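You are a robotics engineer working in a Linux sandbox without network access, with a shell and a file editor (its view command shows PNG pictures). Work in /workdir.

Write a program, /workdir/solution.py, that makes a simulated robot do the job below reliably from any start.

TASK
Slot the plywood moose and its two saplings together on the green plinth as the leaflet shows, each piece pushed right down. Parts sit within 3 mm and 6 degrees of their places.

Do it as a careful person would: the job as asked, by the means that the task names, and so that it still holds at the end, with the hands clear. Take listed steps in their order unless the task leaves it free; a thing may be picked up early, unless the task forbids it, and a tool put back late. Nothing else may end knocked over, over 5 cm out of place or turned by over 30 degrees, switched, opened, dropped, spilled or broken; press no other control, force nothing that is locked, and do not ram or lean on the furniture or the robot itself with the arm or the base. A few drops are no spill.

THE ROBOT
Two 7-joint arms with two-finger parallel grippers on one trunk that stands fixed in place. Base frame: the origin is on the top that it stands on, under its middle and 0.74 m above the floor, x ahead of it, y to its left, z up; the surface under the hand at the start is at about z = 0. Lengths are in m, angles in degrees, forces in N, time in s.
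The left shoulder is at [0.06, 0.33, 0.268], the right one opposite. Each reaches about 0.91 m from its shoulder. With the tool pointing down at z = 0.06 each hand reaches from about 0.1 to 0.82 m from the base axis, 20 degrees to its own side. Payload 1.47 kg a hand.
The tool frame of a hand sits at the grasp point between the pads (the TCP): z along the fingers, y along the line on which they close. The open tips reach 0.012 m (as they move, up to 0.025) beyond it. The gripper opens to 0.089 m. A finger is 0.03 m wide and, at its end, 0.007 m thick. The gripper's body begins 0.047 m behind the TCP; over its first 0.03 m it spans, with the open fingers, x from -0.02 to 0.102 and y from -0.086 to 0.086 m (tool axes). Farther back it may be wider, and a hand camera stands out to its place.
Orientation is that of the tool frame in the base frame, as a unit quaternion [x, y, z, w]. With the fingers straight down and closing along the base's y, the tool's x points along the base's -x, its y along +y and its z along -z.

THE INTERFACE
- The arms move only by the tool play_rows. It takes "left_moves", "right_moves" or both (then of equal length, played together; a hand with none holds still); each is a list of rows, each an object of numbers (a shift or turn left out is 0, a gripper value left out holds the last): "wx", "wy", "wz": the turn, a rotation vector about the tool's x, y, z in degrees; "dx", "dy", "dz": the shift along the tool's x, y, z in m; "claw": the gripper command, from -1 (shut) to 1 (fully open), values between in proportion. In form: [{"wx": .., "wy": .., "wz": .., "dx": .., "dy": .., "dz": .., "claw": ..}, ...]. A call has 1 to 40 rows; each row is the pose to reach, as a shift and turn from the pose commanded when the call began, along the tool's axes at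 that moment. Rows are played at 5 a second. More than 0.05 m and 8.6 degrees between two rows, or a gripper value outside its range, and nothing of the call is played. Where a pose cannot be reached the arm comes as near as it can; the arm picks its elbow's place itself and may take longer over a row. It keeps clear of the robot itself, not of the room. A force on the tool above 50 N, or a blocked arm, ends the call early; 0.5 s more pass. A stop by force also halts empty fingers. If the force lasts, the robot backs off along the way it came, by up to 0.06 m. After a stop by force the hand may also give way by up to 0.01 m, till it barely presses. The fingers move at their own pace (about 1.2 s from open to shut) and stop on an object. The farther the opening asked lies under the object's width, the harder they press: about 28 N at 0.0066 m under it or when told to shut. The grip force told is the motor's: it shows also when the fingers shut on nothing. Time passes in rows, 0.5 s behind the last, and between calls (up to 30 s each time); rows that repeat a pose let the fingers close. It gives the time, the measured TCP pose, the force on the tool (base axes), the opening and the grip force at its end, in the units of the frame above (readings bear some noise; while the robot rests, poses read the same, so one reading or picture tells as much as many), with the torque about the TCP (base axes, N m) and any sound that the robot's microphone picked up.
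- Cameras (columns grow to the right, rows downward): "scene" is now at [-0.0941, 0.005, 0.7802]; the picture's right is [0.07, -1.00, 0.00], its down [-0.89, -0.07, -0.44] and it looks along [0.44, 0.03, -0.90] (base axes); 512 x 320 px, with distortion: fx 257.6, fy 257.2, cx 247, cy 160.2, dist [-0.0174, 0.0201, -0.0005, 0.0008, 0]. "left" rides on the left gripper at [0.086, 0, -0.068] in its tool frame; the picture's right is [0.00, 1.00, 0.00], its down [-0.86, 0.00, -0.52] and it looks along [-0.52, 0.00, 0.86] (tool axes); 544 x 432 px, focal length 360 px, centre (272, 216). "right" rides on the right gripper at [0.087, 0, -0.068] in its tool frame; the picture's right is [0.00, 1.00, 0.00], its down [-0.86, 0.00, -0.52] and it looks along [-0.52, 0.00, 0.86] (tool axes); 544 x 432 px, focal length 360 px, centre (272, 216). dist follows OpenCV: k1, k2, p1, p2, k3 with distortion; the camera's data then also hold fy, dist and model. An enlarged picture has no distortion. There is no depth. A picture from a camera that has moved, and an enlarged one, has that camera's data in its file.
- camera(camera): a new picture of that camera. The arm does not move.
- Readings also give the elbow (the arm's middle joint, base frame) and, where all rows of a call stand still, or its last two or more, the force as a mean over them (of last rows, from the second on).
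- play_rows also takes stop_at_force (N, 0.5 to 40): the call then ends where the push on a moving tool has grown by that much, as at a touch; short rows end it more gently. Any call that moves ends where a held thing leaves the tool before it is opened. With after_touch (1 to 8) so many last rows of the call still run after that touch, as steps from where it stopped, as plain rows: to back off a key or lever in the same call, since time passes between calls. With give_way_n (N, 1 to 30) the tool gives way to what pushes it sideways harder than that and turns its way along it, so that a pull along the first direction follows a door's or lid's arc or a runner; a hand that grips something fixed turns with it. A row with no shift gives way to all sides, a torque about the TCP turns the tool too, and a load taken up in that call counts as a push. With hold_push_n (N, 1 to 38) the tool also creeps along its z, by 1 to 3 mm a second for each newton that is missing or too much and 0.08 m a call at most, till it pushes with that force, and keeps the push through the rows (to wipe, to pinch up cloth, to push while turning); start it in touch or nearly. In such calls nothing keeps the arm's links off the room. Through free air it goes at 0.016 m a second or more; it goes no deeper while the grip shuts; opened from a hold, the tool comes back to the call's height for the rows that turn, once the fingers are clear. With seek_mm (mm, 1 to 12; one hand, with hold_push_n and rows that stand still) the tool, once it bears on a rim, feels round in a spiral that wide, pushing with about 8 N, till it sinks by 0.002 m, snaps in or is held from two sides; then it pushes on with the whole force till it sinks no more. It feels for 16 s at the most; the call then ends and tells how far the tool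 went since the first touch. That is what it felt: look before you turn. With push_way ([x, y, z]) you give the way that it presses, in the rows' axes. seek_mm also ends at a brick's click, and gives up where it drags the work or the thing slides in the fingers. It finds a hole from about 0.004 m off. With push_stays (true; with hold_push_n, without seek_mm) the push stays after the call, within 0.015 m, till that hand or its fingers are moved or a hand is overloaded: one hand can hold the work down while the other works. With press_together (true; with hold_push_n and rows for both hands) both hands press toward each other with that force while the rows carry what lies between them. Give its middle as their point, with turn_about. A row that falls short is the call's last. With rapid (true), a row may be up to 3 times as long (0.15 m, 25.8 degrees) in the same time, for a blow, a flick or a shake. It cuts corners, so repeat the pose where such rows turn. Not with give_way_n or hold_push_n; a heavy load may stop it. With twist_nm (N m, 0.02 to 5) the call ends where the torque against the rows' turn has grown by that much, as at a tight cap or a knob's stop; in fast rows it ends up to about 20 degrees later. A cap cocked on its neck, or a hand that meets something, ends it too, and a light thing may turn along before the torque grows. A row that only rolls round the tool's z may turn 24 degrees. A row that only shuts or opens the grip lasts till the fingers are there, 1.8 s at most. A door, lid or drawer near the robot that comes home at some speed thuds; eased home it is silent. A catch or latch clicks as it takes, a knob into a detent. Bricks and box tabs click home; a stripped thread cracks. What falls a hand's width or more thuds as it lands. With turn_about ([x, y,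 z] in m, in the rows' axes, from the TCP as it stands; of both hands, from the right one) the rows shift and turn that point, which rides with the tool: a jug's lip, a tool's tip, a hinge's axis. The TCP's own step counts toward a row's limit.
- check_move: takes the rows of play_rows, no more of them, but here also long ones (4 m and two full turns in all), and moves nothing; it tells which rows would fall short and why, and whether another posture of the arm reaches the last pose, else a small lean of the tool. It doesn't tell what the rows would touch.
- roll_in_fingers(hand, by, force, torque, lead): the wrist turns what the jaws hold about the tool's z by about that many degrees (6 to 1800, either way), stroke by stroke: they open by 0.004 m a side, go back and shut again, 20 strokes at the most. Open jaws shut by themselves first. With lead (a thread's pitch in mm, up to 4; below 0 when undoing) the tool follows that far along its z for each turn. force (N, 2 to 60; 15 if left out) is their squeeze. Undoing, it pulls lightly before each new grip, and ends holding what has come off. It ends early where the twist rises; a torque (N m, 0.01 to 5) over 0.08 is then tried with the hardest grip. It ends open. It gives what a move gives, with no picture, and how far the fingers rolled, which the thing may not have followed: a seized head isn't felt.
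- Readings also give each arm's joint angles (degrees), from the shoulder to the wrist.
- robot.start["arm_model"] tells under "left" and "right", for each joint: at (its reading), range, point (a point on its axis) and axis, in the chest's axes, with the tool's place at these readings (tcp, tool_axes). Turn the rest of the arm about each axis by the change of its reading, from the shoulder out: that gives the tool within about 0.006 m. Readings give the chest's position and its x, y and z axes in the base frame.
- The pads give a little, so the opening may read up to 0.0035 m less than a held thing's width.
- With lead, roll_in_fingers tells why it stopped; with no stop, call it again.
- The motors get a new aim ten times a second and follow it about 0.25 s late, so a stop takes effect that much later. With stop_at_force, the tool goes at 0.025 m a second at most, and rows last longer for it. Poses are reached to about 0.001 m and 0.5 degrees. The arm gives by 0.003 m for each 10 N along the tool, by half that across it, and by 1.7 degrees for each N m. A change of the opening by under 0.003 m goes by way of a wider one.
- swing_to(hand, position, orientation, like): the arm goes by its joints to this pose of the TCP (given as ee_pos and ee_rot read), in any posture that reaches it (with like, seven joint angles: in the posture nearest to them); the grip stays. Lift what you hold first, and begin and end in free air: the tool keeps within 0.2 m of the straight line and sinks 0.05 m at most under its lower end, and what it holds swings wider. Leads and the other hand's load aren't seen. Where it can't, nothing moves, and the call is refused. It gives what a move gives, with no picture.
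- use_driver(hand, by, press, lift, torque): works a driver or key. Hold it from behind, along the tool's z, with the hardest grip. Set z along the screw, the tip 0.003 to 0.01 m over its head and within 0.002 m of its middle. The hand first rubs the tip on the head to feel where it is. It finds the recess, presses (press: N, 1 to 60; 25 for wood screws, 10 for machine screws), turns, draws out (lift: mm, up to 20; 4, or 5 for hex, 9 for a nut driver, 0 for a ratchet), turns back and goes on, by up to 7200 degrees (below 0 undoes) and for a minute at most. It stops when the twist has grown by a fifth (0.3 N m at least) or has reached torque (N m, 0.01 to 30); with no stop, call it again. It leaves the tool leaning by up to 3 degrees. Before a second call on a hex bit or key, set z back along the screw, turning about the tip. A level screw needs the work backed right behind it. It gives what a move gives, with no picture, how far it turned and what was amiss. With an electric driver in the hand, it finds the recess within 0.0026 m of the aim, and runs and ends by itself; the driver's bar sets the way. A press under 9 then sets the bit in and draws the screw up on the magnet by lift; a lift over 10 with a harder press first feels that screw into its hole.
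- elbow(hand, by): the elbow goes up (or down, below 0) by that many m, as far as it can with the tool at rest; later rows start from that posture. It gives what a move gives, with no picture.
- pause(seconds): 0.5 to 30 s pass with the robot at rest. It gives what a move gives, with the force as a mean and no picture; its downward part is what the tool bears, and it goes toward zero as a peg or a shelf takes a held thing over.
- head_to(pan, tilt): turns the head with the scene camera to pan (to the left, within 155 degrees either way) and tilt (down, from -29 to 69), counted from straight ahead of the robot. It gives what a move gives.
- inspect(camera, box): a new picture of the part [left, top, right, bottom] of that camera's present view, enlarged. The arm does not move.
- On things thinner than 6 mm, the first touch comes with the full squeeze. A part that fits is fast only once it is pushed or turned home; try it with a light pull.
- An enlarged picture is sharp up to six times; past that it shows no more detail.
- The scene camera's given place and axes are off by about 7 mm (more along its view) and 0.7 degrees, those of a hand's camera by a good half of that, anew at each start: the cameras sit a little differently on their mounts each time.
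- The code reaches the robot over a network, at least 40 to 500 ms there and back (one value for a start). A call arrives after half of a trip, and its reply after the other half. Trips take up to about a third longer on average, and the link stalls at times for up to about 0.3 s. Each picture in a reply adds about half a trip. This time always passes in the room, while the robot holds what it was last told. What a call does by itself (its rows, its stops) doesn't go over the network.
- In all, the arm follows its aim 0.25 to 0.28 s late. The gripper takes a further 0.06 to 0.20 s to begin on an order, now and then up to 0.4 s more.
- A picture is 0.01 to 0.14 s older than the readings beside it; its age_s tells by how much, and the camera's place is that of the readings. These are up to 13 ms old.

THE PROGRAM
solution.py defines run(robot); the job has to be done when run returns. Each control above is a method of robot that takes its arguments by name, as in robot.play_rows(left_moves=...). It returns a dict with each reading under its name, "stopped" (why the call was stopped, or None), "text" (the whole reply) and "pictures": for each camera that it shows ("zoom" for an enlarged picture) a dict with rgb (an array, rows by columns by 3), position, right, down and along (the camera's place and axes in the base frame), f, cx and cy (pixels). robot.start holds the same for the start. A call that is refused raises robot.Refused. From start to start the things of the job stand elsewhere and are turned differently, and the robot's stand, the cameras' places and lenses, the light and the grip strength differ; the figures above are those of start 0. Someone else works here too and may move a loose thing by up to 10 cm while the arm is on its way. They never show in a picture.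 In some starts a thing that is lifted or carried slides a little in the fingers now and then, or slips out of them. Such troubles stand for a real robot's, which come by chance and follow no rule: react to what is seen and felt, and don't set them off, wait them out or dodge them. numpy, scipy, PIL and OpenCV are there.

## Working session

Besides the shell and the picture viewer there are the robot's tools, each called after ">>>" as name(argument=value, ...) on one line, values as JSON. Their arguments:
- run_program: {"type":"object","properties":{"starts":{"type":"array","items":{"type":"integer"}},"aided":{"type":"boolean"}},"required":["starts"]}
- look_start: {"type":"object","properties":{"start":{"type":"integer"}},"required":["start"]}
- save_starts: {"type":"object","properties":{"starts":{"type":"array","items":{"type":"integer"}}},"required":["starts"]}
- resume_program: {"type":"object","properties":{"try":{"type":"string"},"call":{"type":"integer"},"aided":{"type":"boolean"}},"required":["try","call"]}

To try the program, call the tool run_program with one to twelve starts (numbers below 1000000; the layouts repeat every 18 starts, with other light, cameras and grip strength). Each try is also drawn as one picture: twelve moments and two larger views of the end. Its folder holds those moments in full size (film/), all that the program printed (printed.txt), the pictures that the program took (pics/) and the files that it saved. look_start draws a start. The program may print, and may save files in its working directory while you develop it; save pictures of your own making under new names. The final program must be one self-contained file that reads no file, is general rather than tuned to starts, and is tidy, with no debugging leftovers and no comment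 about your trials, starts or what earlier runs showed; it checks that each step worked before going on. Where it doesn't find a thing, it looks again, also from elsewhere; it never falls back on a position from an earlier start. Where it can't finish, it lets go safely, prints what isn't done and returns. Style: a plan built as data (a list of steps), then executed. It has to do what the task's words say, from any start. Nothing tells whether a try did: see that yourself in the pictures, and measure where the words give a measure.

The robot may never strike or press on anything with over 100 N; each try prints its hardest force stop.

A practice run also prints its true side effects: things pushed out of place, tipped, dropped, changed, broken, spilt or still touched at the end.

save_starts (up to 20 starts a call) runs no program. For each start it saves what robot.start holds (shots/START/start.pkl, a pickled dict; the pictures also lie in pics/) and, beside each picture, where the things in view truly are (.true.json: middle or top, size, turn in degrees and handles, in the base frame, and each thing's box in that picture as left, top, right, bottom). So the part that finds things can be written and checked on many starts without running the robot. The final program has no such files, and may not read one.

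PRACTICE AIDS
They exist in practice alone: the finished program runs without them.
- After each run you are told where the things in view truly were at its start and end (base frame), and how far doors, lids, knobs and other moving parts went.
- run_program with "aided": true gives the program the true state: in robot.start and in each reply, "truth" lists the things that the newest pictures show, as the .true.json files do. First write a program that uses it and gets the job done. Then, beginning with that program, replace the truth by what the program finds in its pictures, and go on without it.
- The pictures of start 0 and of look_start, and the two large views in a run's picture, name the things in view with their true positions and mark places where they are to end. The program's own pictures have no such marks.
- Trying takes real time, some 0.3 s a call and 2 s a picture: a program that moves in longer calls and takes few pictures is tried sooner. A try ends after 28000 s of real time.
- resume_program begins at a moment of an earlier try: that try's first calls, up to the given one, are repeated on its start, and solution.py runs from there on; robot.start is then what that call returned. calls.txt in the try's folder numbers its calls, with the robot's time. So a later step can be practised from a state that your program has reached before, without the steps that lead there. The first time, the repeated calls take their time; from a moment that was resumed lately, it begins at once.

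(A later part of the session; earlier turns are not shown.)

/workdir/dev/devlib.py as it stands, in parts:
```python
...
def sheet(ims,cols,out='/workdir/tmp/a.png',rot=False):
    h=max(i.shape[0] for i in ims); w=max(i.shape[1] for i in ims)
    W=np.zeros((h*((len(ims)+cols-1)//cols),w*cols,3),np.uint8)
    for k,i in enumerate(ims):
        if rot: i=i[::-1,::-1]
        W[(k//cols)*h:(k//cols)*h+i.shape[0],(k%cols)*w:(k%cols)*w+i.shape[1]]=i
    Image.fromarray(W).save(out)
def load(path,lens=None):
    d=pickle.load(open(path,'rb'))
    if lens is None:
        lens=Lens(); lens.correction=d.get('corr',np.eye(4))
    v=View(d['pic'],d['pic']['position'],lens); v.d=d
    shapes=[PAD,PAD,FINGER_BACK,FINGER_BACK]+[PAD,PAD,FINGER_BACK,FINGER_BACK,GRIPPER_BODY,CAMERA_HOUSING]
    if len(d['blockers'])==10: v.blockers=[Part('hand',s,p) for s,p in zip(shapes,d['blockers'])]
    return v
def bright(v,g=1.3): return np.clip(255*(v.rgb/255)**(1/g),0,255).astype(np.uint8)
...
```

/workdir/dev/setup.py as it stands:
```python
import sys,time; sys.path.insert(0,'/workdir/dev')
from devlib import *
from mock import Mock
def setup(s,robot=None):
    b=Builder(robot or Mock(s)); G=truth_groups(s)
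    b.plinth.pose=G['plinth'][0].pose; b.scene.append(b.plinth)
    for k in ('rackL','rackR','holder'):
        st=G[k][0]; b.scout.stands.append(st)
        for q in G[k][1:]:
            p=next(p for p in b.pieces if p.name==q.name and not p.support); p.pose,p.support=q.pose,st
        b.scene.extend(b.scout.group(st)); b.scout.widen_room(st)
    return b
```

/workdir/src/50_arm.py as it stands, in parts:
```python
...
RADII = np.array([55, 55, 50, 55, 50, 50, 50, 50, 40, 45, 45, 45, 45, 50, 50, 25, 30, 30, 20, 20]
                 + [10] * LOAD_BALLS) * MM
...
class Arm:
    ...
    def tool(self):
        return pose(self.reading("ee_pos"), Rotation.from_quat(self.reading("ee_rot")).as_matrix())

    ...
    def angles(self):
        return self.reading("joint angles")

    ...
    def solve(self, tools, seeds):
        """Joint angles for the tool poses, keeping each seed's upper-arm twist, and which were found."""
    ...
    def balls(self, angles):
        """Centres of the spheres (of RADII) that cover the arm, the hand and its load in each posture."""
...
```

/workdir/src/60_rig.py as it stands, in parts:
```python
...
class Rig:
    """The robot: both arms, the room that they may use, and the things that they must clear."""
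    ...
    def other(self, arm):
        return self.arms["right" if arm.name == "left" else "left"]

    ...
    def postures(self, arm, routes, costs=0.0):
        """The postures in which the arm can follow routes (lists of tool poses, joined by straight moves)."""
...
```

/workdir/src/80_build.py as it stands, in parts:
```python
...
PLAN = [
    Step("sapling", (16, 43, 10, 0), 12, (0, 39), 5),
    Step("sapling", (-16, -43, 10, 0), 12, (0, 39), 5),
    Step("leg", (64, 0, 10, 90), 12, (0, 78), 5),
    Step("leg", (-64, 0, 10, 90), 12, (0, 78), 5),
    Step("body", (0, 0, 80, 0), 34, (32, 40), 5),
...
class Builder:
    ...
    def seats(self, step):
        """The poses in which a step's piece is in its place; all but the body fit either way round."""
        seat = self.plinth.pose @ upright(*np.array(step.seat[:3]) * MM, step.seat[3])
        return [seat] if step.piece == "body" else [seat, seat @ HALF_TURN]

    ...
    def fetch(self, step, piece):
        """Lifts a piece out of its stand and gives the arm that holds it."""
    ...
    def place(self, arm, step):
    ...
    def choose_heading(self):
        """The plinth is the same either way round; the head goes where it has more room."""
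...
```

>>> run_program(starts=[0,1,2,3,4,5])

```text
start 0: the program ran to its end; ended at 577 s after 376 calls; force stops 0; side effects: none; picture: runs/013_start0/film.png
truly, at the start (base frame, m): oval plinth middle [0.202, 0.037, 0.011], turned 75.0 degrees; leg piece middle [0.238, 0.364, 0.064], turned -75.0 degrees; leg piece middle [0.267, 0.253, 0.064], turned -75.0 degrees; belly rib middle [0.247, 0.331, 0.046], turned -75.0 degrees; belly rib middle [0.276, 0.22, 0.046], turned -75.0 degrees; shoulder rib middle [0.256, 0.294, 0.055], turned -75.0 degrees; moose scarf middle [0.323, -0.193, 0.043], turned -68.0 degrees; antler piece middle [0.367, -0.299, 0.056], turned -68.0 degrees; moose muzzle middle [0.352, -0.264, 0.038], turned -68.0 degrees; fir sapling middle [0.309, -0.158, 0.044], turned -68.0 degrees; fir sapling middle [0.338, -0.228, 0.044], turned -68.0 degrees; moose body middle [0.396, 0.039, 0.055], turned -70.0 degrees; leaflet middle [0.584, 0.017, 0.133], turned -92.0 degrees; narrow slotted holder middle [0.387, 0.063, 0.013], turned -70.0 degrees; slotted holder middle [0.338, -0.228, 0.013], turned -68.0 degrees; slotted holder middle [0.256, 0.294, 0.013], turned -75.0 degrees
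truly, at the end (base frame, m): oval plinth middle [0.201, 0.038, 0.011], turned 74.0 degrees; leg piece middle [0.219, 0.099, 0.062], turned -106.0 degrees; leg piece middle [0.184, -0.024, 0.062], turned -106.0 degrees; belly rib middle [0.201, 0.037, 0.118], turned -106.0 degrees; belly rib middle [0.21, 0.068, 0.118], turned 74.0 degrees; shoulder rib middle [0.193, 0.006, 0.121], turned -106.0 degrees; moose scarf middle [0.177, -0.051, 0.141], turned -106.0 degrees; antler piece middle [0.168, -0.082, 0.176], turned -106.0 degrees; moose muzzle middle [0.159, -0.115, 0.144], turned -105.0 degrees; fir sapling middle [0.164, 0.065, 0.042], turned -16.0 degrees; fir sapling middle [0.238, 0.01, 0.042], turned -16.0 degrees; moose body middle [0.189, -0.007, 0.123], turned -106.0 degrees

start 1: the program ran to its end; ended at 579 s after 363 calls; force stops 0; side effects: none; picture: runs/013_start1/film.png
truly, at the start (base frame, m): oval plinth middle [0.267, 0.065, 0.011], turned 88.0 degrees; leg piece middle [0.197, 0.415, 0.064], turned -71.0 degrees; leg piece middle [0.234, 0.307, 0.064], turned -71.0 degrees; belly rib middle [0.208, 0.383, 0.046], turned -71.0 degrees; belly rib middle [0.244, 0.275, 0.046], turned -71.0 degrees; shoulder rib middle [0.22, 0.347, 0.055], turned -71.0 degrees; moose scarf middle [0.381, -0.147, 0.043], turned -83.0 degrees; antler piece middle [0.394, -0.26, 0.056], turned -83.0 degrees; moose muzzle middle [0.39, -0.222, 0.038], turned -83.0 degrees; fir sapling middle [0.377, -0.109, 0.044], turned -83.0 degrees; fir sapling middle [0.386, -0.185, 0.044], turned -83.0 degrees; moose body middle [0.402, 0.169, 0.055], turned -108.0 degrees; slotted holder middle [0.386, -0.185, 0.013], turned -83.0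 degrees; leaflet middle [0.61, 0.031, 0.133], turned -88.0 degrees; narrow slotted holder middle [0.41, 0.194, 0.013], turned -108.0 degrees; slotted holder middle [0.22, 0.347, 0.013], turned -71.0 degrees
truly, at the end (base frame, m): oval plinth middle [0.264, 0.065, 0.011], turned 88.0 degrees; leg piece middle [0.265, 0.129, 0.062], turned -92.0 degrees; leg piece middle [0.262, 0.001, 0.062], turned -92.0 degrees; belly rib middle [0.263, 0.065, 0.118], turned 89.0 degrees; belly rib middle [0.265, 0.097, 0.118], turned 89.0 degrees; shoulder rib middle [0.287, 0.243, 0.019], turned 112.0 degrees; moose scarf middle [0.261, -0.027, 0.141], turned -91.0 degrees; antler piece middle [0.26, -0.059, 0.176], turned -91.0 degrees; moose muzzle middle [0.26, -0.093, 0.144], turned -91.0 degrees; fir sapling middle [0.221, 0.082, 0.042], turned -2.0 degrees; fir sapling middle [0.306, 0.048, 0.042], turned -2.0 degrees; moose body middle [0.262, 0.018, 0.123], turned -91.0 degrees; road deck middle [0.34, -0.415, 0.007], turned 2.0 degrees; bridge pier middle [0.265, -0.5, 0.023], turned -84.0 degrees; bridge pier middle [0.375, -0.5, 0.023], turned -98.0 degrees; slotted holder middle [0.386, -0.184, 0.013], turned -83.0 degrees

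start 2: the program ran to its end; ended at 159 s after 73 calls; force stops 0; side effects: moose fir1 is still touched; picture: runs/013_start2/film.png
truly, at the start (base frame, m): oval plinth middle [0.178, 0.182, 0.011], turned -171.0 degrees; leg piece middle [0.277, 0.54, 0.064], turned -109.0 degrees; leg piece middle [0.241, 0.432, 0.064], turned -109.0 degrees; belly rib middle [0.267, 0.508, 0.046], turned -109.0 degrees; belly rib middle [0.23, 0.4, 0.046], turned -109.0 degrees; shoulder rib middle [0.254, 0.472, 0.055], turned -109.0 degrees; moose scarf middle [0.34, -0.08, 0.043], turned -108.0 degrees; antler piece middle [0.304, -0.188, 0.056], turned -108.0 degrees; moose muzzle middle [0.316, -0.152, 0.038], turned -108.0 degrees; fir sapling middle [0.351, -0.043, 0.044], turned -108.0 degrees; fir sapling middle [0.328, -0.116, 0.044], turned -108.0 degrees; moose body middle [0.388, 0.214, 0.055], turned -68.0 degrees; leaflet middle [0.584, 0.193, 0.133], turned -94.0 degrees; slotted holder middle [0.328, -0.116, 0.013], turned -108.0 degrees; narrow slotted holder middle [0.378, 0.238, 0.013], turned -68.0 degrees; slotted holder middle [0.254, 0.472, 0.013], turned -109.0 degrees
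truly, at the end (base frame, m): oval plinth middle [0.178, 0.182, 0.011], turned -171.0 degrees; leg piece middle [0.277, 0.54, 0.064], turned -109.0 degrees; leg piece middle [0.241, 0.432, 0.064], turned -109.0 degrees; belly rib middle [0.267, 0.508, 0.046], turned -109.0 degrees; belly rib middle [0.23, 0.4, 0.046], turned -109.0 degrees; shoulder rib middle [0.254, 0.472, 0.055], turned -109.0 degrees; moose scarf middle [0.34, -0.08, 0.043], turned -108.0 degrees; antler piece middle [0.304, -0.188, 0.056], turned -108.0 degrees; moose muzzle middle [0.316, -0.152, 0.038], turned -108.0 degrees; fir sapling middle [0.351, -0.044, 0.044], turned -108.0 degrees; fir sapling middle [0.328, -0.117, 0.303], turned -108.0 degrees; moose body middle [0.388, 0.214, 0.055], turned -68.0 degrees; slotted holder middle [0.328, -0.116, 0.013], turned -108.0 degrees; road deck middle [0.34, -0.315, 0.007], turned 2.0 degrees; slotted holder middle [0.254, 0.472, 0.013], turned -109.0 degrees; bridge pier middle [0.375, -0.4, 0.023], turned -98.0 degrees

start 3: the program ran to its end; ended at 573 s after 396 calls; force stops 0; side effects: none; picture: runs/013_start3/film.png
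truly, at the start (base frame, m): oval plinth middle [0.227, -0.009, 0.011], turned 49.0 degrees; leg piece middle [0.199, 0.222, 0.064], turned -100.0 degrees; belly rib middle [0.212, 0.301, 0.046], turned -100.0 degrees; belly rib middle [0.193, 0.189, 0.046], turned -100.0 degrees; shoulder rib middle [0.206, 0.263, 0.055], turned -100.0 degrees; moose scarf middle [0.311, -0.248, 0.043], turned -99.0 degrees; antler piece middle [0.293, -0.36, 0.056], turned -99.0 degrees; moose muzzle middle [0.299, -0.323, 0.038], turned -99.0 degrees; fir sapling middle [0.317, -0.21, 0.044], turned -99.0 degrees; fir sapling middle [0.305, -0.285, 0.044], turned -99.0 degrees; moose body middle [0.427, -0.102, 0.055], turned -78.0 degrees; slotted holder middle [0.305, -0.285, 0.013], turned -99.0 degrees; narrow slotted holder middle [0.421, -0.076, 0.013], turned -78.0 degrees; leaflet middle [0.576, -0.062, 0.133], turned -90.0 degrees; slotted holder middle [0.206, 0.263, 0.013], turned -100.0 degrees; road deck middle [0.34, -0.515, 0.007], turned 2.0 degrees
truly, at the end (base frame, m): oval plinth middle [0.227, -0.009, 0.011], turned 49.0 degrees; leg piece middle [0.269, 0.039, 0.062], turned -131.0 degrees; leg piece middle [0.185, -0.057, 0.062], turned -131.0 degrees; belly rib middle [0.227, -0.009, 0.118], turned -131.0 degrees; belly rib middle [0.248, 0.015, 0.118], turned -131.0 degrees; shoulder rib middle [0.206, -0.034, 0.121], turned -131.0 degrees; moose scarf middle [0.167, -0.079, 0.141], turned -131.0 degrees; antler piece middle [0.146, -0.103, 0.176], turned -131.0 degrees; moose muzzle middle [0.123, -0.129, 0.144], turned -131.0 degrees; fir sapling middle [0.205, 0.031, 0.042], turned -41.0 degrees; fir sapling middle [0.249, -0.049, 0.042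], turned -41.0 degrees; moose body middle [0.197, -0.044, 0.123], turned -131.0 degrees; slotted holder middle [0.305, -0.285, 0.013], turned -99.0 degrees; road deck middle [0.34, -0.515, 0.007], turned 2.0 degrees

start 4: the program ran to its end; ended at 244 s after 151 calls; force stops 0; side effects: moose legs0 is still touched; picture: runs/013_start4/film.png
truly, at the start (base frame, m): oval plinth middle [0.147, -0.115, 0.011], turned 85.0 degrees; leg piece middle [0.289, 0.189, 0.064], turned -79.0 degrees; leg piece middle [0.31, 0.077, 0.064], turned -79.0 degrees; belly rib middle [0.295, 0.156, 0.046], turned -79.0 degrees; belly rib middle [0.317, 0.044, 0.046], turned -79.0 degrees; shoulder rib middle [0.302, 0.119, 0.055], turned -79.0 degrees; moose scarf middle [0.336, -0.352, 0.043], turned -102.0 degrees; antler piece middle [0.313, -0.464, 0.056], turned -102.0 degrees; moose muzzle middle [0.321, -0.427, 0.038], turned -102.0 degrees; fir sapling middle [0.344, -0.315, 0.044], turned -102.0 degrees; fir sapling middle [0.329, -0.39, 0.044], turned -102.0 degrees; moose body middle [0.342, -0.134, 0.055], turned -106.0 degrees; leaflet middle [0.541, -0.193, 0.133], turned -85.0 degrees; slotted holder middle [0.329, -0.39, 0.013], turned -102.0 degrees; narrow slotted holder middle [0.349, -0.109, 0.013], turned -106.0 degrees; road deck middle [0.29, -0.615, 0.007], turned 2.0 degrees
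truly, at the end (base frame, m): oval plinth middle [0.146, -0.115, 0.011], turned 85.0 degrees; leg piece middle [0.289, 0.194, 0.247], turned -79.0 degrees; leg piece middle [0.152, -0.052, 0.062], turned -95.0 degrees; belly rib middle [0.295, 0.156, 0.046], turned -79.0 degrees; belly rib middle [0.317, 0.044, 0.046], turned -79.0 degrees; shoulder rib middle [0.302, 0.118, 0.055], turned -79.0 degrees; moose scarf middle [0.336, -0.352, 0.043], turned -102.0 degrees; antler piece middle [0.313, -0.464, 0.056], turned -102.0 degrees; moose muzzle middle [0.321, -0.427, 0.038], turned -102.0 degrees; fir sapling middle [0.188, -0.135, 0.042], turned -5.0 degrees; fir sapling middle [0.105, -0.096, 0.042], turned -5.0 degrees; moose body middle [0.342, -0.134, 0.055], turned -106.0 degrees; slotted holder middle [0.302, 0.118, 0.013], turned -79.0 degrees; slotted holder middle [0.329, -0.39, 0.013], turned -102.0 degrees; narrow slotted holder middle [0.349, -0.109, 0.013], turned -106.0 degrees; road deck middle [0.29, -0.615, 0.007], turned 2.0 degrees

start 5: the program ran to its end; ended at 191 s after 113 calls; force stops 0; side effects: none; picture: runs/013_start5/film.png
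truly, at the start (base frame, m): oval plinth middle [0.27, -0.008, 0.011], turned -68.0 degrees; leg piece middle [0.26, 0.349, 0.064], turned -120.0 degrees; leg piece middle [0.203, 0.25, 0.064], turned -120.0 degrees; belly rib middle [0.243, 0.319, 0.046], turned -120.0 degrees; belly rib middle [0.186, 0.22, 0.046], turned -120.0 degrees; shoulder rib middle [0.224, 0.286, 0.055], turned -120.0 degrees; moose scarf middle [0.254, -0.287, 0.043], turned -65.0 degrees; antler piece middle [0.302, -0.39, 0.056], turned -65.0 degrees; moose muzzle middle [0.286, -0.356, 0.038], turned -65.0 degrees; fir sapling middle [0.238, -0.252, 0.044], turned -65.0 degrees; fir sapling middle [0.27, -0.321, 0.044], turned -65.0 degrees; moose body middle [0.418, -0.024, 0.055], turned -92.0 degrees; narrow slotted holder middle [0.419, 0.003, 0.013], turned -92.0 degrees; leaflet middle [0.585, -0.04, 0.133], turned -90.0 degrees; slotted holder middle [0.27, -0.321, 0.013], turned -65.0 degrees; road deck middle [0.34, -0.515, 0.007], turned 2.0 degrees
truly, at the end (base frame, m): oval plinth middle [0.271, -0.01, 0.011], turned -66.0 degrees; leg piece middle [0.26, 0.349, 0.064], turned -120.0 degrees; leg piece middle [0.203, 0.25, 0.064], turned -120.0 degrees; belly rib middle [0.243, 0.319, 0.046], turned -120.0 degrees; belly rib middle [0.186, 0.22, 0.046], turned -120.0 degrees; shoulder rib middle [0.224, 0.286, 0.055], turned -120.0 degrees; moose scarf middle [0.254, -0.286, 0.043], turned -65.0 degrees; antler piece middle [0.302, -0.39, 0.056], turned -65.0 degrees; moose muzzle middle [0.286, -0.355, 0.038], turned -65.0 degrees; fir sapling middle [0.226, -0.013, 0.042], turned 23.0 degrees; fir sapling middle [0.317, -0.008, 0.042], turned 24.0 degrees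; moose body middle [0.418, -0.024, 0.055], turned -92.0 degrees; narrow slotted holder middle [0.419, 0.003, 0.013], turned -92.0 degrees; leaflet middle [0.585, -0.04, 0.133], turned -90.0 degrees; slotted holder middle [0.224, 0.286, 0.013], turned -120.0 degrees; slotted holder middle [0.27, -0.321, 0.013], turned -65.0 degrees
```

```bash
cd /workdir; for s in 0 1 2 3 4 5; do echo "=== $s"; grep -E "DROPPED|TROUBLE|REFUSED|SOUND|ELBOW|stopped [a-z_]+ |fit.* 0\.00 " runs/013_start$s/log.txt | grep -v "^entry\|^seek\|^down" | cut -c1-190; tail -2 runs/013_start$s/log.txt | cut -c1-150; done
```

```text
=== 0
  [196] ELBOW left [ -2. -52.  20. 147.  15.  84.  24.] [  2. -44.  28. 168.  24.  54.  23.]
  [201] ELBOW left [  2. -42.  28. 169.  24.  52.  23.] [ -1. -52.  19. 147.  15.  84.  24.]
  [373] t=572/745 swing right [0.373 0.053 0.295] [28. 16. 20. 85.  7. 93. 43.] off 0.0 
  [376] t=577/751 swing right [ 0.4  -0.34  0.5 ] [-29. -18.  19.  88.   6. 109.  52.] off 1.0 
=== 1
  [198] ELBOW left [ 34. -44. -27. 169. -13.  62.  41.] [ 36. -52. -18. 146.  -6.  93.  45.]
  [252] REFUSED play_rows the shoulder rib slipped out of the fingers
DROPPED the shoulder rib slipped out of the fingers [0.219 0.348 0.131] 415.5
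  [362] t=577/750 swing left [0.4   0.457 0.42 ] [-20. -20.  -1. 105.  -0.  94.  40.] off 1.0 
  [363] t=579/752 swing right [ 0.3  -0.34  0.42] [-43. -47.  20. 120.  15. 105.  35.] off 0.0 
=== 2
  [32] fit holder 1 v [1] 0.00 (0.13)
  [32] fit holder 1 v [1] 0.00 (0.11)
  [32] fit holder 1 v [1] 0.00 (0.14)
  [32] fit holder 1 v [1] 0.00 (0.12)
  [38] fit holder 1 v [11, 12] 0.00 (0.11)
  [38] fit holder 1 v [11, 12] 0.00 (0.10)
  [38] fit holder 1 v [11, 12] 0.00 (0.07)
  [47] fit holder 1 v [14, 15] 0.00 (0.09)
  [47] fit holder 1 v [14, 15] 0.00 (0.07)
  [47] fit holder 1 v [14, 15] 0.00 (0.06)
TROUBLE NoWay('the right arm finds no clear way')
TROUBLE NoWay('the right arm finds no clear way')
TROUBLE NoWay('the right arm finds no clear way')
  [73] t=159/162 swing left [0.3   0.583 0.42 ] [-47. -22.   1. 107.   0.  95. -47.] off 1.0 
TROUBLE NoWay('the right arm finds no clear way')
=== 3
  [43] fit holder 1 v [13, 14] 0.00 (0.09)
  [43] fit holder 1 v [13, 14] 0.00 (0.05)
  [49] fit holder 1 v [15, 16] 0.00 (0.13)
  [49] fit holder 1 v [15, 16] 0.00 (0.09)
  [55] fit holder 1 v [17, 18] 0.00 (0.09)
  [55] fit holder 1 v [17, 18] 0.00 (0.09)
  [67] fit holder 1 v [21, 22] 0.00 (0.07)
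  [395] t=571/728 swing left [0.4   0.373 0.42 ] [ -8. -23.   0. 108.   0.  95.  52.] off 1.0 
  [396] t=572/729 swing right [ 0.4   -0.395  0.42 ] [-11. -22.  -0. 107.   0.  95.  49.] off 0.0 
=== 4
  [24] REFUSED swing_to swing_to was refused: it found no way there; nothing moved
  [25] REFUSED swing_to swing_to was refused: it found no way there; nothing moved
  [142] ELBOW left [-20. -57.  39. 150.  32.  82.   9.] [-20. -54.  47. 158.  39.  70.   8.]
  [147] ELBOW left [-19. -52.  51. 161.  43.  65.   8.] [-20. -57.  38. 150.  32.  82.  10.]
TROUBLE NoWay('the left arm finds no clear way')
TROUBLE NoWay('the left arm finds no clear way')
TROUBLE NoWay('the left arm finds no clear way')
  [151] t=244/302 swing right [ 0.3  -0.5   0.42] [-35. -32.   0. 114.   0.  98.  85.] off 0.0 
TROUBLE NoWay('the left arm finds no clear way')
=== 5
TROUBLE NoWay('the right arm finds no clear way')
TROUBLE NoWay('the right arm finds no clear way')
TROUBLE NoWay('the right arm finds no clear way')
  [113] t=191/225 swing left [0.4   0.396 0.42 ] [-13. -23.   2. 107.   0.  95.  48.] off 2.0 
TROUBLE NoWay('the right arm finds no clear way')
```

```bash
cd /workdir; for s in 0 1 3; do echo "=== $s"; grep -E "^STEP|^measured|^released|^entry|^down" runs/013_start$s/log.txt | sed -e 's/plinth.*//' -e 's/STEP Step(piece=//' -e 's/, seat.*//' -e 's/stopped in row [0-9]* *([a-z]*/STOP/' | awk '/^measured/{m++; if(m%3==1) printf " %s",$0; next} /^entry/{printf " %s",$2; next} /^down/{printf " %s",$2; next} /^released/{print " ",$0; m=0; next} {m=0; printf "%-14s",$0}' | cut -c1-170; done
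```

```text
=== 0
'sapling'      measured [-1.2  0.2  1.4 -0.1 -0.2 -0. ]  None None  released [-0.2 -0.6 -0.2 -0.2  0.1 -0. ]
'sapling'      measured [-0.6  0.   0.1 -0.1 -0.2  0. ]  STOP None  released [-0.1 -1.  -0.8  0.1 -0.  -0.2]
'leg'          measured [ 0.2 -0.7  1.1  0.4 -0.3  0.2]  STOP None  released [ 0.5  0.1  0.1  0.2 -0.1 -0.4]
'leg'          measured [ 0.5 -0.5 -0.6  0.4  0.2  0.1]  STOP None  released [ 0.6 -0.2 -0.8  1.2  0.2  0.3]
'body'         measured [-0.5 -0.4  0.3 -0.  -0.  -0.2]  None STOP  released [-0.4  0.5  0.1 -0.2 -0.2  0. ]
'belly rib'    measured [ 0.9 -0.6 -0.1  0.2  0.4  0.1]  None None  released [ 0.9 -0.7  1.1  0.5  0.3 -0.1]
'belly rib'    measured [ 0.6 -0.7 -1.3  0.3 -0.2  0.1]  None None  released [-0.4  0.9  1.3 -0.5 -0.8 -0.2]
'shoulder rib' measured [ 0.1 -0.4 -0.6  0.4 -0.2  0.1]  None None  released [-0.6  0.7  1.1 -0.4 -0.9 -0.2]
'scarf'        measured [ 0.8  0.1 -0.3 -0.1  0.1 -0. ]  None None  released [-0.3 -0.3 -0.5  0.2 -0.1 -0.7]
'muzzle'       measured [ 0.  -0.1  0.8 -0.   0.2 -0. ]  None None  released [ 0.3  1.3 -2.9 -0.8  0.7 -0.1]
'antlers'      measured [ 1.3  0.1 -0.8 -0.1  0.  -0.2]  None None  released [ 0.3  1.5  0.  -0.   0.1 -1.1]
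=== 1
'sapling'      measured [-0.  -0.3  0.3 -0.   0.5  0. ]  STOP None  released [ 0.1  0.3 -0.5  0.5  0.3  0.1]
'sapling'      measured [ 1.7 -0.3 -0.4  0.1 -0.   0. ]  STOP None  released [-0.1 -0.3 -0.5  1.   0.2 -0.2]
'leg'          measured [ 0.8 -0.5  0.   0.   0.   0.1]  STOP None  released [ 0.3 -0.2 -0.2  0.1  0.  -0.4]
'leg'          measured [-0.1 -0.5 -0.8 -0.   2.6  0.1]  None None  released [ 0.  -0.7 -0.8  0.8  0.3  0.2]
'body'         measured [ 0.1 -0.4 -0.3  0.1  0.1  0.4]  None None  released [ 0.6  0.2  0.2 -0.3  0.2 -0.3]
'belly rib'    measured [ 0.3 -0.2  0.7  0.2 -0.2  0. ]  None None  released [ 0.5 -0.8  0.7  0.7  0.4 -0.1]
'belly rib'    measured [-0.1 -0.1  1.1  0.2  0.1 -0. ]  None None  released [ 0.3 -0.6  0.9  0.5  0.1  0.2]
'shoulder rib''scarf'        measured [ 2.3  0.  -3.5  0.2 -1.  -0. ]  None None  released [-0.6  1.5 -0.4  0.1  0.5 -0.2]
'muzzle'       measured [ 0.7 -0.  -0.9  0.1  0.3 -0. ]  None None  released [-0.4  2.5 -1.4 -0.4 -0.3  0.3]
'antlers'      measured [ 0.3 -0.2 -0.3 -0.  -0.3  0.2]  None None  released [ 0.4  0.7  0.1 -0.  -0.1 -0.4]
=== 3
'sapling'      measured [-0.3 -0.   0.4  0.2  0.2 -0. ]  STOP None  released [-0.6 -0.6 -0.6  0.1  0.3 -1.9]
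'sapling'      measured [-0.2  0.1  0.6  0.1  0.4 -0. ]  None None  released [ 0.5 -1.3 -1.2  0.6 -0.   0.1]
'leg'          measured [ 1.6  0.1  0.4  0.1 -0.3 -0. ]  STOP None  released [ 0.4  0.6 -0.7 -0.5  0.1 -0.1]
'leg'          measured [-0.   0.   0.   0.1  0.7 -0.1]  None None  released [ 0.3 -0.4 -0.5  0.   0.1  0.2]
'body'         measured [-0.2 -0.1 -0.7 -0.3 -0.1  0. ]  None None  released [-0.5 -0.1 -0.7 -0.2 -0.2  0. ]
'belly rib'    measured [ 1.2 -0.3  0.8  0.   0.1  0. ]  None None  released [ 0.4 -0.5  0.3  0.2 -0.5  0.3]
'belly rib'    measured [ 1.1  0.  -0.6  0.1 -0.  -0. ]  None None  released [ 0.3 -0.2  0.2  0.4 -0.7  0.4]
'shoulder rib' measured [ 0.8 -0.2  0.9  0.   0.1 -0. ]  None None  released [ 0.4  0.1 -0.7 -0.3 -0.1 -0.3]
'scarf'        measured [ 1.7 -0.1 -2.6  0.1 -0.3 -0. ]  None None  released [ 0.2  0.3 -0.8 -0.3 -0.3 -0.6]
'muzzle'       measured [ 1.  -0.2  0.8 -0.  -0.3 -0.1]  None None  released [ 0.8  0.4 -3.   0.5  0.7  0.5]
'antlers'      measured [ 0.6 -0.2  1.2 -0.  -0.8 -0. ]  None None  released [-0.7 -0.6 -0.4  0.1  0.2  0.1]
```

```bash
cd /workdir; cat > dev/mock.py <<'P'
import pickle, numpy as np
from scipy.spatial.transform import Rotation
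class Mock:
    """Kinematics-only stand-in for the robot."""
    class Refused(Exception): pass
    def __init__(s,n):
        s.start=pickle.load(open(f'/workdir/shots/{n}/start.pkl','rb')); s.state=dict(s.start); s.rig=None; s.calls=0; s.swings=0; s.log=[]; s.width=0.006
    def _set(s,hand,tool,like):
        arm=s.rig.arms[hand]; a,f=arm.solve(tool[None],np.array([like],float))
        if not f[0] or (a[0]<arm.limits[:,0]).any() or (a[0]>arm.limits[:,1]).any(): s.log.append(('UNREACHED',hand,a[0].round(),tool[:3,3].round(3)))
        s.state=dict(s.state); s.state[hand+'_joint angles']=a[0]; s.state[hand+'_ee_pos']=tool[:3,3]; s.state[hand+'_ee_rot']=Rotation.from_matrix(tool[:3,:3]).as_quat()
    def _reply(s,**k): s.calls+=1; return dict(s.state,stopped=None,text='',**k)
    def swing_to(s,hand,position,orientation,like):
        T=np.eye(4); T[:3,3]=position; T[:3,:3]=Rotation.from_quat(orientation).as_matrix(); s._set(hand,T,like); s.swings+=1; return s._reply()
    def play_rows(s,left_moves=None,right_moves=None,**o):
        for hand,rows in (('left',left_moves),('right',right_moves)):
            if rows:
                arm=s.rig.arms[hand]; T0=arm.aim
                for r in rows[3::4]+rows[-1:]:
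                    D=np.eye(4); D[:3,3]=[r[k] for k in('dx','dy','dz')]; D[:3,:3]=Rotation.from_rotvec([r[k] for k in('wx','wy','wz')],degrees=True).as_matrix()
                    s._set(hand,T0@D,s.state[hand+'_joint angles'])
                if 'claw' in r: s.state[hand+'_finger_gap']=max(s.width,(r['claw']+1)/2*.089)
        return s._reply()
    def pause(s,**k): return s._reply()
    def camera(s,camera,**k):
        r=s._reply(); r['pictures']={camera:s.start['pictures'][camera]}; return r
    inspect=camera
P
cat >> dev/setup.py <<'P'
import devlib
def blind():
    devlib.best_fit=lambda *a,**k: 0.7
    devlib.note=lambda *a: None
    devlib.keep=lambda *a: None
_setup=setup
def setup(s):
    m=Mock(s); b=_setup(s,m); m.rig=b.rig; return b
P
cat > dev/dry.py <<'P'
import sys; sys.path.insert(0,'dev')
from setup import *
blind()
for s in map(int,sys.argv[1:]) if sys.argv[1:] else range(18):
    t=time.time(); b=setup(s); b.choose_heading(); out=[]
    for step,p in zip(PLAN,b.pieces):
        n=b.rig.robot.swings
        try:
            arm=b.fetch(step,p); b.place(arm,step); out.append(f'{arm.name[0]}{b.rig.robot.swings-n}')
        except Trouble as e:
            import traceback; out.append('['+','.join(f.name for f in traceback.extract_tb(e.__traceback__)[1:3])+' '+str(e)[4:9]+']')
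            for a in b.rig.arms.values(): a.held=None; a.sweep=a.sweep[:0]
            p.pose=b.seats(step)[0]; p.support=b.plinth
    print(s,' '.join(out),f'{time.time()-t:.0f}s',b.rig.robot.log[:2],flush=True)
P
(python3 dev/dry.py 0 1 2 3 4 5 6 7 8 > tmp/d1.txt 2>&1 &  OMP_NUM_THREADS=1 python3 dev/dry.py 9 10 11 12 13 14 15 16 17 > tmp/d2.txt 2>&1; wait); cat tmp/d1.txt tmp/d2.txt
```

```text
0 r4 r5 l4 l3 l4 l5 l4 l3 r4 r3 r3 12s []
1 r4 r4 l4 l3 l4 l4 l3 l3 r4 r3 r3 14s []
2 [place,travel right] [place,travel right] l3 l5 l4 l3 l4 l4 l4 l4 l4 13s []
3 r4 r5 l4 l4 l4 l4 l4 l3 r4 r3 r3 13s []
4 r3 r5 l4 [place,travel left ] r3 [place,travel left ] r4 r4 r4 r3 r3 12s []
5 [fetch,travel left ] r4 l4 l3 r4 l4 [fetch,travel right] r3 r3 r3 r3 12s []
6 r3 r3 l4 l3 l4 l3 l3 l4 l4 [fetch,travel left ] [fetch,travel left ] 9s []
7 l4 [place,travel right] l3 l3 l4 l3 l5 l4 l4 l4 l4 11s []
8 [place,watch left ] r3 l4 l3 l4 l5 l4 l4 r4 r3 r3 15s []
9 r4 r3 r4 r4 r4 r4 r4 r4 r3 r3 r4 13s []
10 r4 r3 l4 l3 r4 l4 l5 l4 r5 r5 r4 13s []
11 l6 l5 l4 l3 l4 l4 l3 l3 l4 l4 [fetch,travel left ] 13s []
12 r4 r3 l4 l3 l4 l4 l4 l4 r4 r3 r3 13s []
13 r4 r5 [fetch,travel right] l4 r4 [fetch,travel right] r3 [fetch,travel right] r3 r3 r3 11s []
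14 r4 r4 l4 l3 l4 l4 l4 l4 r4 r3 r3 13s []
15 r3 r5 l4 l3 r4 l4 l4 l4 r4 r3 r3 12s []
16 r4 r3 l4 l3 r4 l4 l5 l4 r5 r4 r5 12s []
17 r3 r3 l4 l3 r4 l4 l5 l5 r5 r5 r3 12s []
```

```bash
cd /workdir; cat > tmp/t3.py <<'P'
import sys; sys.path.insert(0,'dev')
from setup import *
blind()
_t=Rig.travel
def travel(self,arm,routes,costs=0.0,may_clear=True):
    try: return _t(self,arm,routes,costs,may_clear)
    except NoWay:
        P=self.postures(arm,routes,costs); o=self.other(arm)
        print(' FAIL',arm.name,len(P),'free',sum(p.crowding<np.inf for p in P),'now',arm.angles.round(),'other',o.angles.round(),'to',np.array(routes[0][-1][:3,3]))
        for p in P[:3]:
            B=arm.balls(p.angles); O=np.vstack([o.balls(o.angles[None])[0],o.pivots[0],o.pivots[0]*(1,1,.5)]); R=np.r_[RADII,.065,.065]
            D=norm(B[:,:,None]-O,axis=-1)-RADII[:,None]-R; D[:,20:]+=0 if arm.held else 1
            print('    ',p.angles[-1].round(),round(p.cost,1),round(p.crowding,1),round(D.min(),3),np.unravel_index(D.argmin(),D.shape)[1:])
        raise
Rig.travel=travel
for s in (2,4,5,6,7,8,11,13):
    b=setup(s); b.choose_heading()
    for step,p in zip(PLAN,b.pieces):
        try: b.place(b.fetch(step,p),step)
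        except Trouble as e:
            print(s,step.piece); break
P
python3 tmp/t3.py | sed 's/np.int64//g'
```

```text
 FAIL right 10 free 0 now [  44.   -9.    0.  133.    0.   56. -118.] other [-46. -22.   0. 107.   0.  95. 134.] to [0.187 0.227 0.074]
     [  77.   30.    0.  103.    0.   47. -112.] 0.6 inf -0.024 ((13), (0))
     [  60.   31.   20.  103.  -14.   48. -103.] 0.7 inf -0.024 ((13), (0))
     [  95.   31.  -20.  103.   14.   48. -121.] 0.8 inf -0.024 ((13), (0))
2 sapling
 FAIL left 12 free 0 now [ 22. -25.  20. 139.   9.  65.  48.] other [-35. -32.   0. 114.  -0.  98.  85.] to [ 0.141 -0.179  0.113]
     [ 62.  18.  20. 116.  -8.  48.  82.] 0.8 inf -0.031 ((16), (0))
     [ 81.  17.   0. 116.  -0.  48.  76.] 0.8 inf -0.031 ((16), (0))
     [ 44.  21.  40. 115. -18.  49.  89.] 1.0 inf -0.031 ((16), (0))
4 leg
 FAIL left 6 free 0 now [  33.   -9.    8.  116.    1.   72. -140.] other [  11.  -23.  -20.  106.   -8.   96. -129.] to [ 0.238 -0.253  0.076]
     [ 73.  36.   0.  92.   0.  52. -82.] 0.5 inf 0.018 ((15), (44))
     [ 57.  38.  20.  92. -15.  53. -73.] 0.6 inf 0.018 ((15), (44))
     [ 89.  38. -20.  92.  15.  53. -91.] 0.7 inf 0.018 ((15), (44))
5 sapling
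 FAIL left 6 free 0 now [ 43. -31.   0. 138.   0.  73. -34.] other [-30. -19.  20.  88.   7. 109.  51.] to [ 0.222 -0.201  0.079]
     [ 73.  27.   0. 107.   0.  46.  34.] 0.5 inf 0.011 ((16), (0))
     [ 55.  28.  20. 107. -13.  47.  43.] 0.6 inf 0.011 ((16), (0))
     [ 91.  28. -20. 107.  13.  47.  26.] 0.7 inf 0.011 ((16), (0))
6 muzzle
 FAIL right 8 free 0 now [  27.    2.   20.  121.   -1.   57. -153.] other [-53. -12.   0.  98.   0.  94. 127.] to [0.199 0.27  0.074]
     [ 61.  40.  20.  89. -16.  54. -24.] 0.9 inf -0.04 ((17), (0))
     [ 77.  38.   0.  90.   0.  53. -33.] 0.9 inf -0.04 ((17), (0))
     [ 93.  40. -20.  89.  16.  54. -42.] 1.2 inf -0.04 ((17), (0))
7 sapling
 FAIL left 241 free 36 now [  39.  -13.  -14.  128.   -4.   65. -153.] other [ 29.  -7.  20. 130.   3.  57. -39.] to [0.372 0.004 0.142]
     [ 81.  -7.   0. 136. -28.  58. -67.] 3.4 0.5 0.031 ((9), (10))
     [ 60.  -8.  20. 136. -26.  57. -69.] 3.4 0.4 0.034 ((9), (10))
     [101.  -7. -20. 135. -31.  59. -65.] 3.5 0.7 0.028 ((9), (10))
8 sapling
 FAIL left 6 free 0 now [ 59. -23.   0. 133.   0.  70.  57.] other [-43. -47.  20. 119.  15. 105.  95.] to [ 0.185 -0.158  0.075]
     [ 76.  19.   0. 120.   0.  41.  79.] 0.3 inf 0.013 ((16), (0))
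     [ 56.  20.  20. 120. -10.  42.  86.] 0.4 inf 0.013 ((16), (0))
     [ 95.  20. -20. 120.  10.  42.  71.] 0.5 inf 0.013 ((16), (0))
11 antlers
 FAIL right 5 free 0 now [ 39. -19.  20. 141.   8.  57.  -9.] other [-30. -26.  20. 108.   9.  96. -11.] to [0.185 0.286 0.115]
     [ 64.  39.  20.  83. -14.  60.  62.] 0.8 inf -0.01 ((14), (0))
     [79. 37.  0. 84.  0. 59. 54.] 0.8 inf -0.01 ((14), (0))
     [ 93.  39. -20.  83.  14.  60.  45.] 1.0 inf -0.01 ((14), (0))
13 leg
```

```bash
cd /workdir; grep -n -B6 -A8 DROPPED runs/013_start1/log.txt | cut -c1-150; sed -n 245,256p runs/013_start1/calls.txt; cat > tmp/t4.py <<'P'
import sys; sys.path.insert(0,'dev')
from setup import *
vs=[load(f) for f in sorted(glob.glob('runs/013_start1/v*.pkl'))]
vs=[v for v in vs if 252<v.d['call']<272][:6]
print([v.d['call'] for v in vs])
sheet([bright(v) for v in vs],3)
P
python3 tmp/t4.py
```

```text
211-  [245] t=405/541 swing left [0.225 0.35  0.226] [-10. -55.   0. 157.   2.  90.   9.] off 0.0 
212-  [246] fit rack 2 v [80] 0.85 [ 0.5  0.5 -0.1 -0.   0.  -0.1]
213-  [246] fit shoulder rib 1 v [80] 0.86 [-0.3  0.2  0.   0.1 -0.  -0.1]
214-  [248] fit rack 2 v [81] 0.75 [-0.7 -0.3  0.2  0.   0.   0. ]
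215-  [248] fit shoulder rib 1 v [81] 0.90 [ 0.1 -0.  -0.1 -0.1 -0.   0.1]
216-  [252] REFUSED play_rows the shoulder rib slipped out of the fingers
217:DROPPED the shoulder rib slipped out of the fingers [0.219 0.348 0.131] 415.5
218-  [255] t=420/558 swing left [0.18  0.348 0.317] [-46. -64.  20. 142.   9. 113. 144.] off 0.0 
219-  [258] t=427/565 swing left [0.219 0.233 0.297] [ -6. -66.  18. 148.  18.  97. -86.] off 4.0 
220-  [261] t=431/568 swing left [0.334 0.348 0.297] [-31. -45.  19. 141.  14.  82. -19.] off 1.0 
221-  [264] t=434/572 swing left [0.219 0.462 0.297] [-39. -57.   0. 148.  -1.  88.  51.] off 0.0 
222-STEP Step(piece='scarf', seat=(92, 0, 110, 90), depth=44, hold=(0, 51), push=2)
223-  [268] t=440/578 swing right [ 0.382 -0.147  0.272] [  7. -22.  19. 130.   8.  71.  16.] off 1.0 
224-  [269] fit rack 4 v [87] 0.83 [ 0.7  0.5 -0.3 -0.  -0.   0.1]
225-  [269] fit scarf 1 v [87] 0.83 [ 0.   0.1  0.  -0.3  0.1  0.2]
245 405.4 s swing_to
246 405.5 s inspect
247 407.4 s play_rows
248 407.5 s inspect
249 410.4 s play_rows
250 412.1 s play_rows
251 413.5 s play_rows
252 415.5 s play_rows
253 415.7 s camera
254 417.0 s play_rows
255 420.5 s swing_to
256 421.6 s pause
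[253, 257, 260, 263, 266, 269]
```

View /workdir/tmp/a.png

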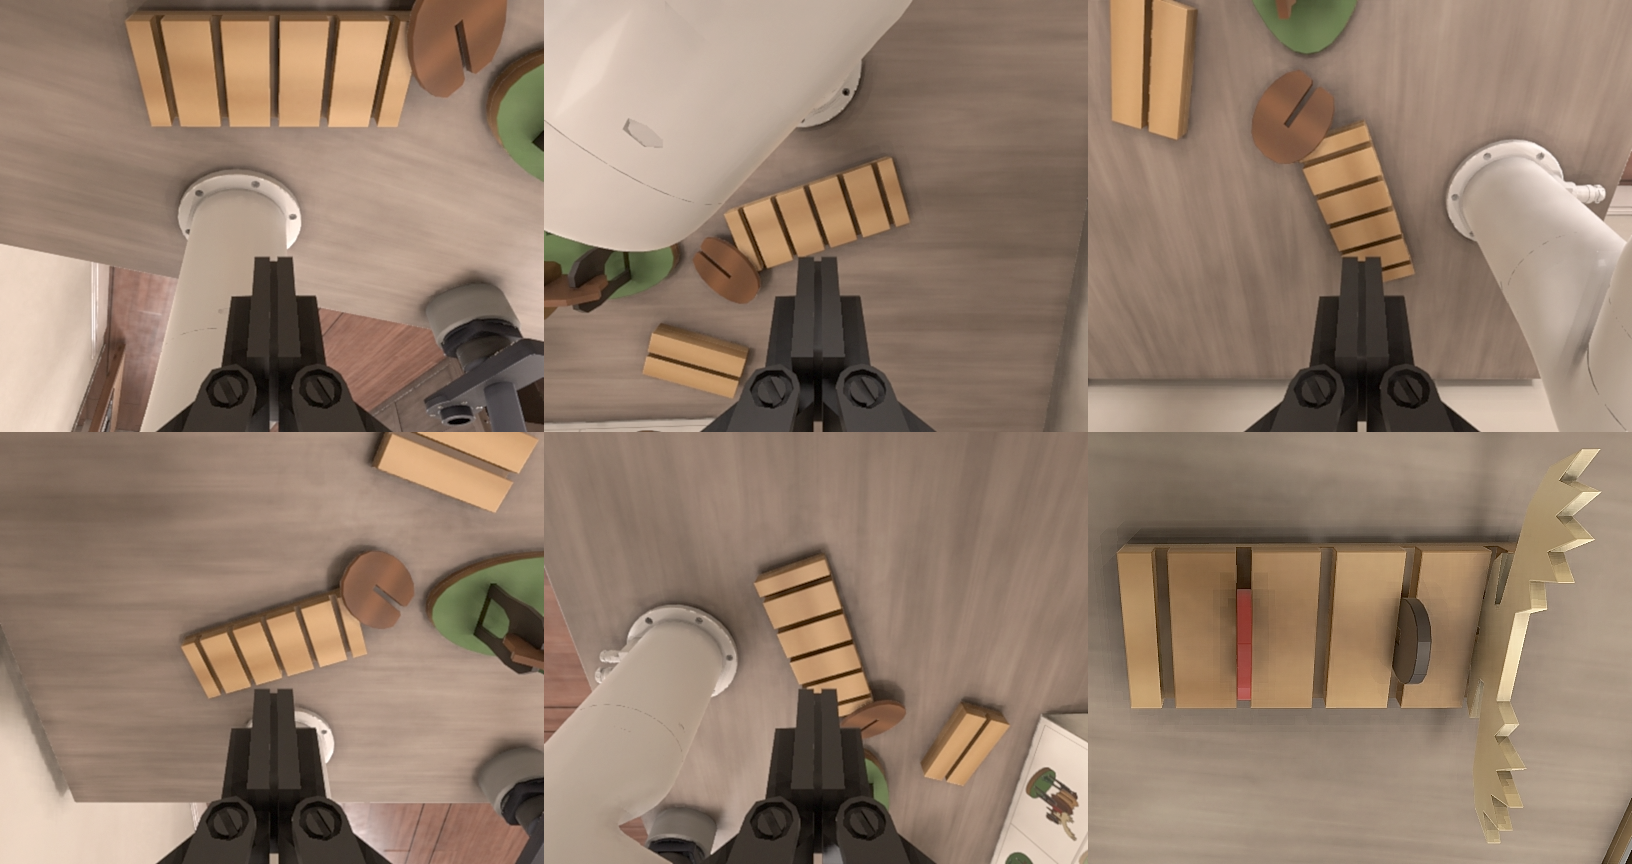

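```bash
cd /workdir; ls shots | wc -l; ls shots | sort -n | tr '\n' ' '; python3 - <<'P'
import glob,numpy as np
from PIL import Image
fs=sorted(glob.glob('shots/*/pics/000_scene.png'),key=lambda f:int(f.split('/')[1]))[:40]
W=Image.new('RGB',(8*200,((len(fs)+7)//8)*125))
for k,f in enumerate(fs): W.paste(Image.open(f).crop((90,80,410,280)).resize((200,125)),((k%8)*200,(k//8)*125))
W.save('tmp/a.png')
P
```

```text
18
0 1 2 3 4 5 6 7 8 9 10 11 12 13 14 15 16 17 
```

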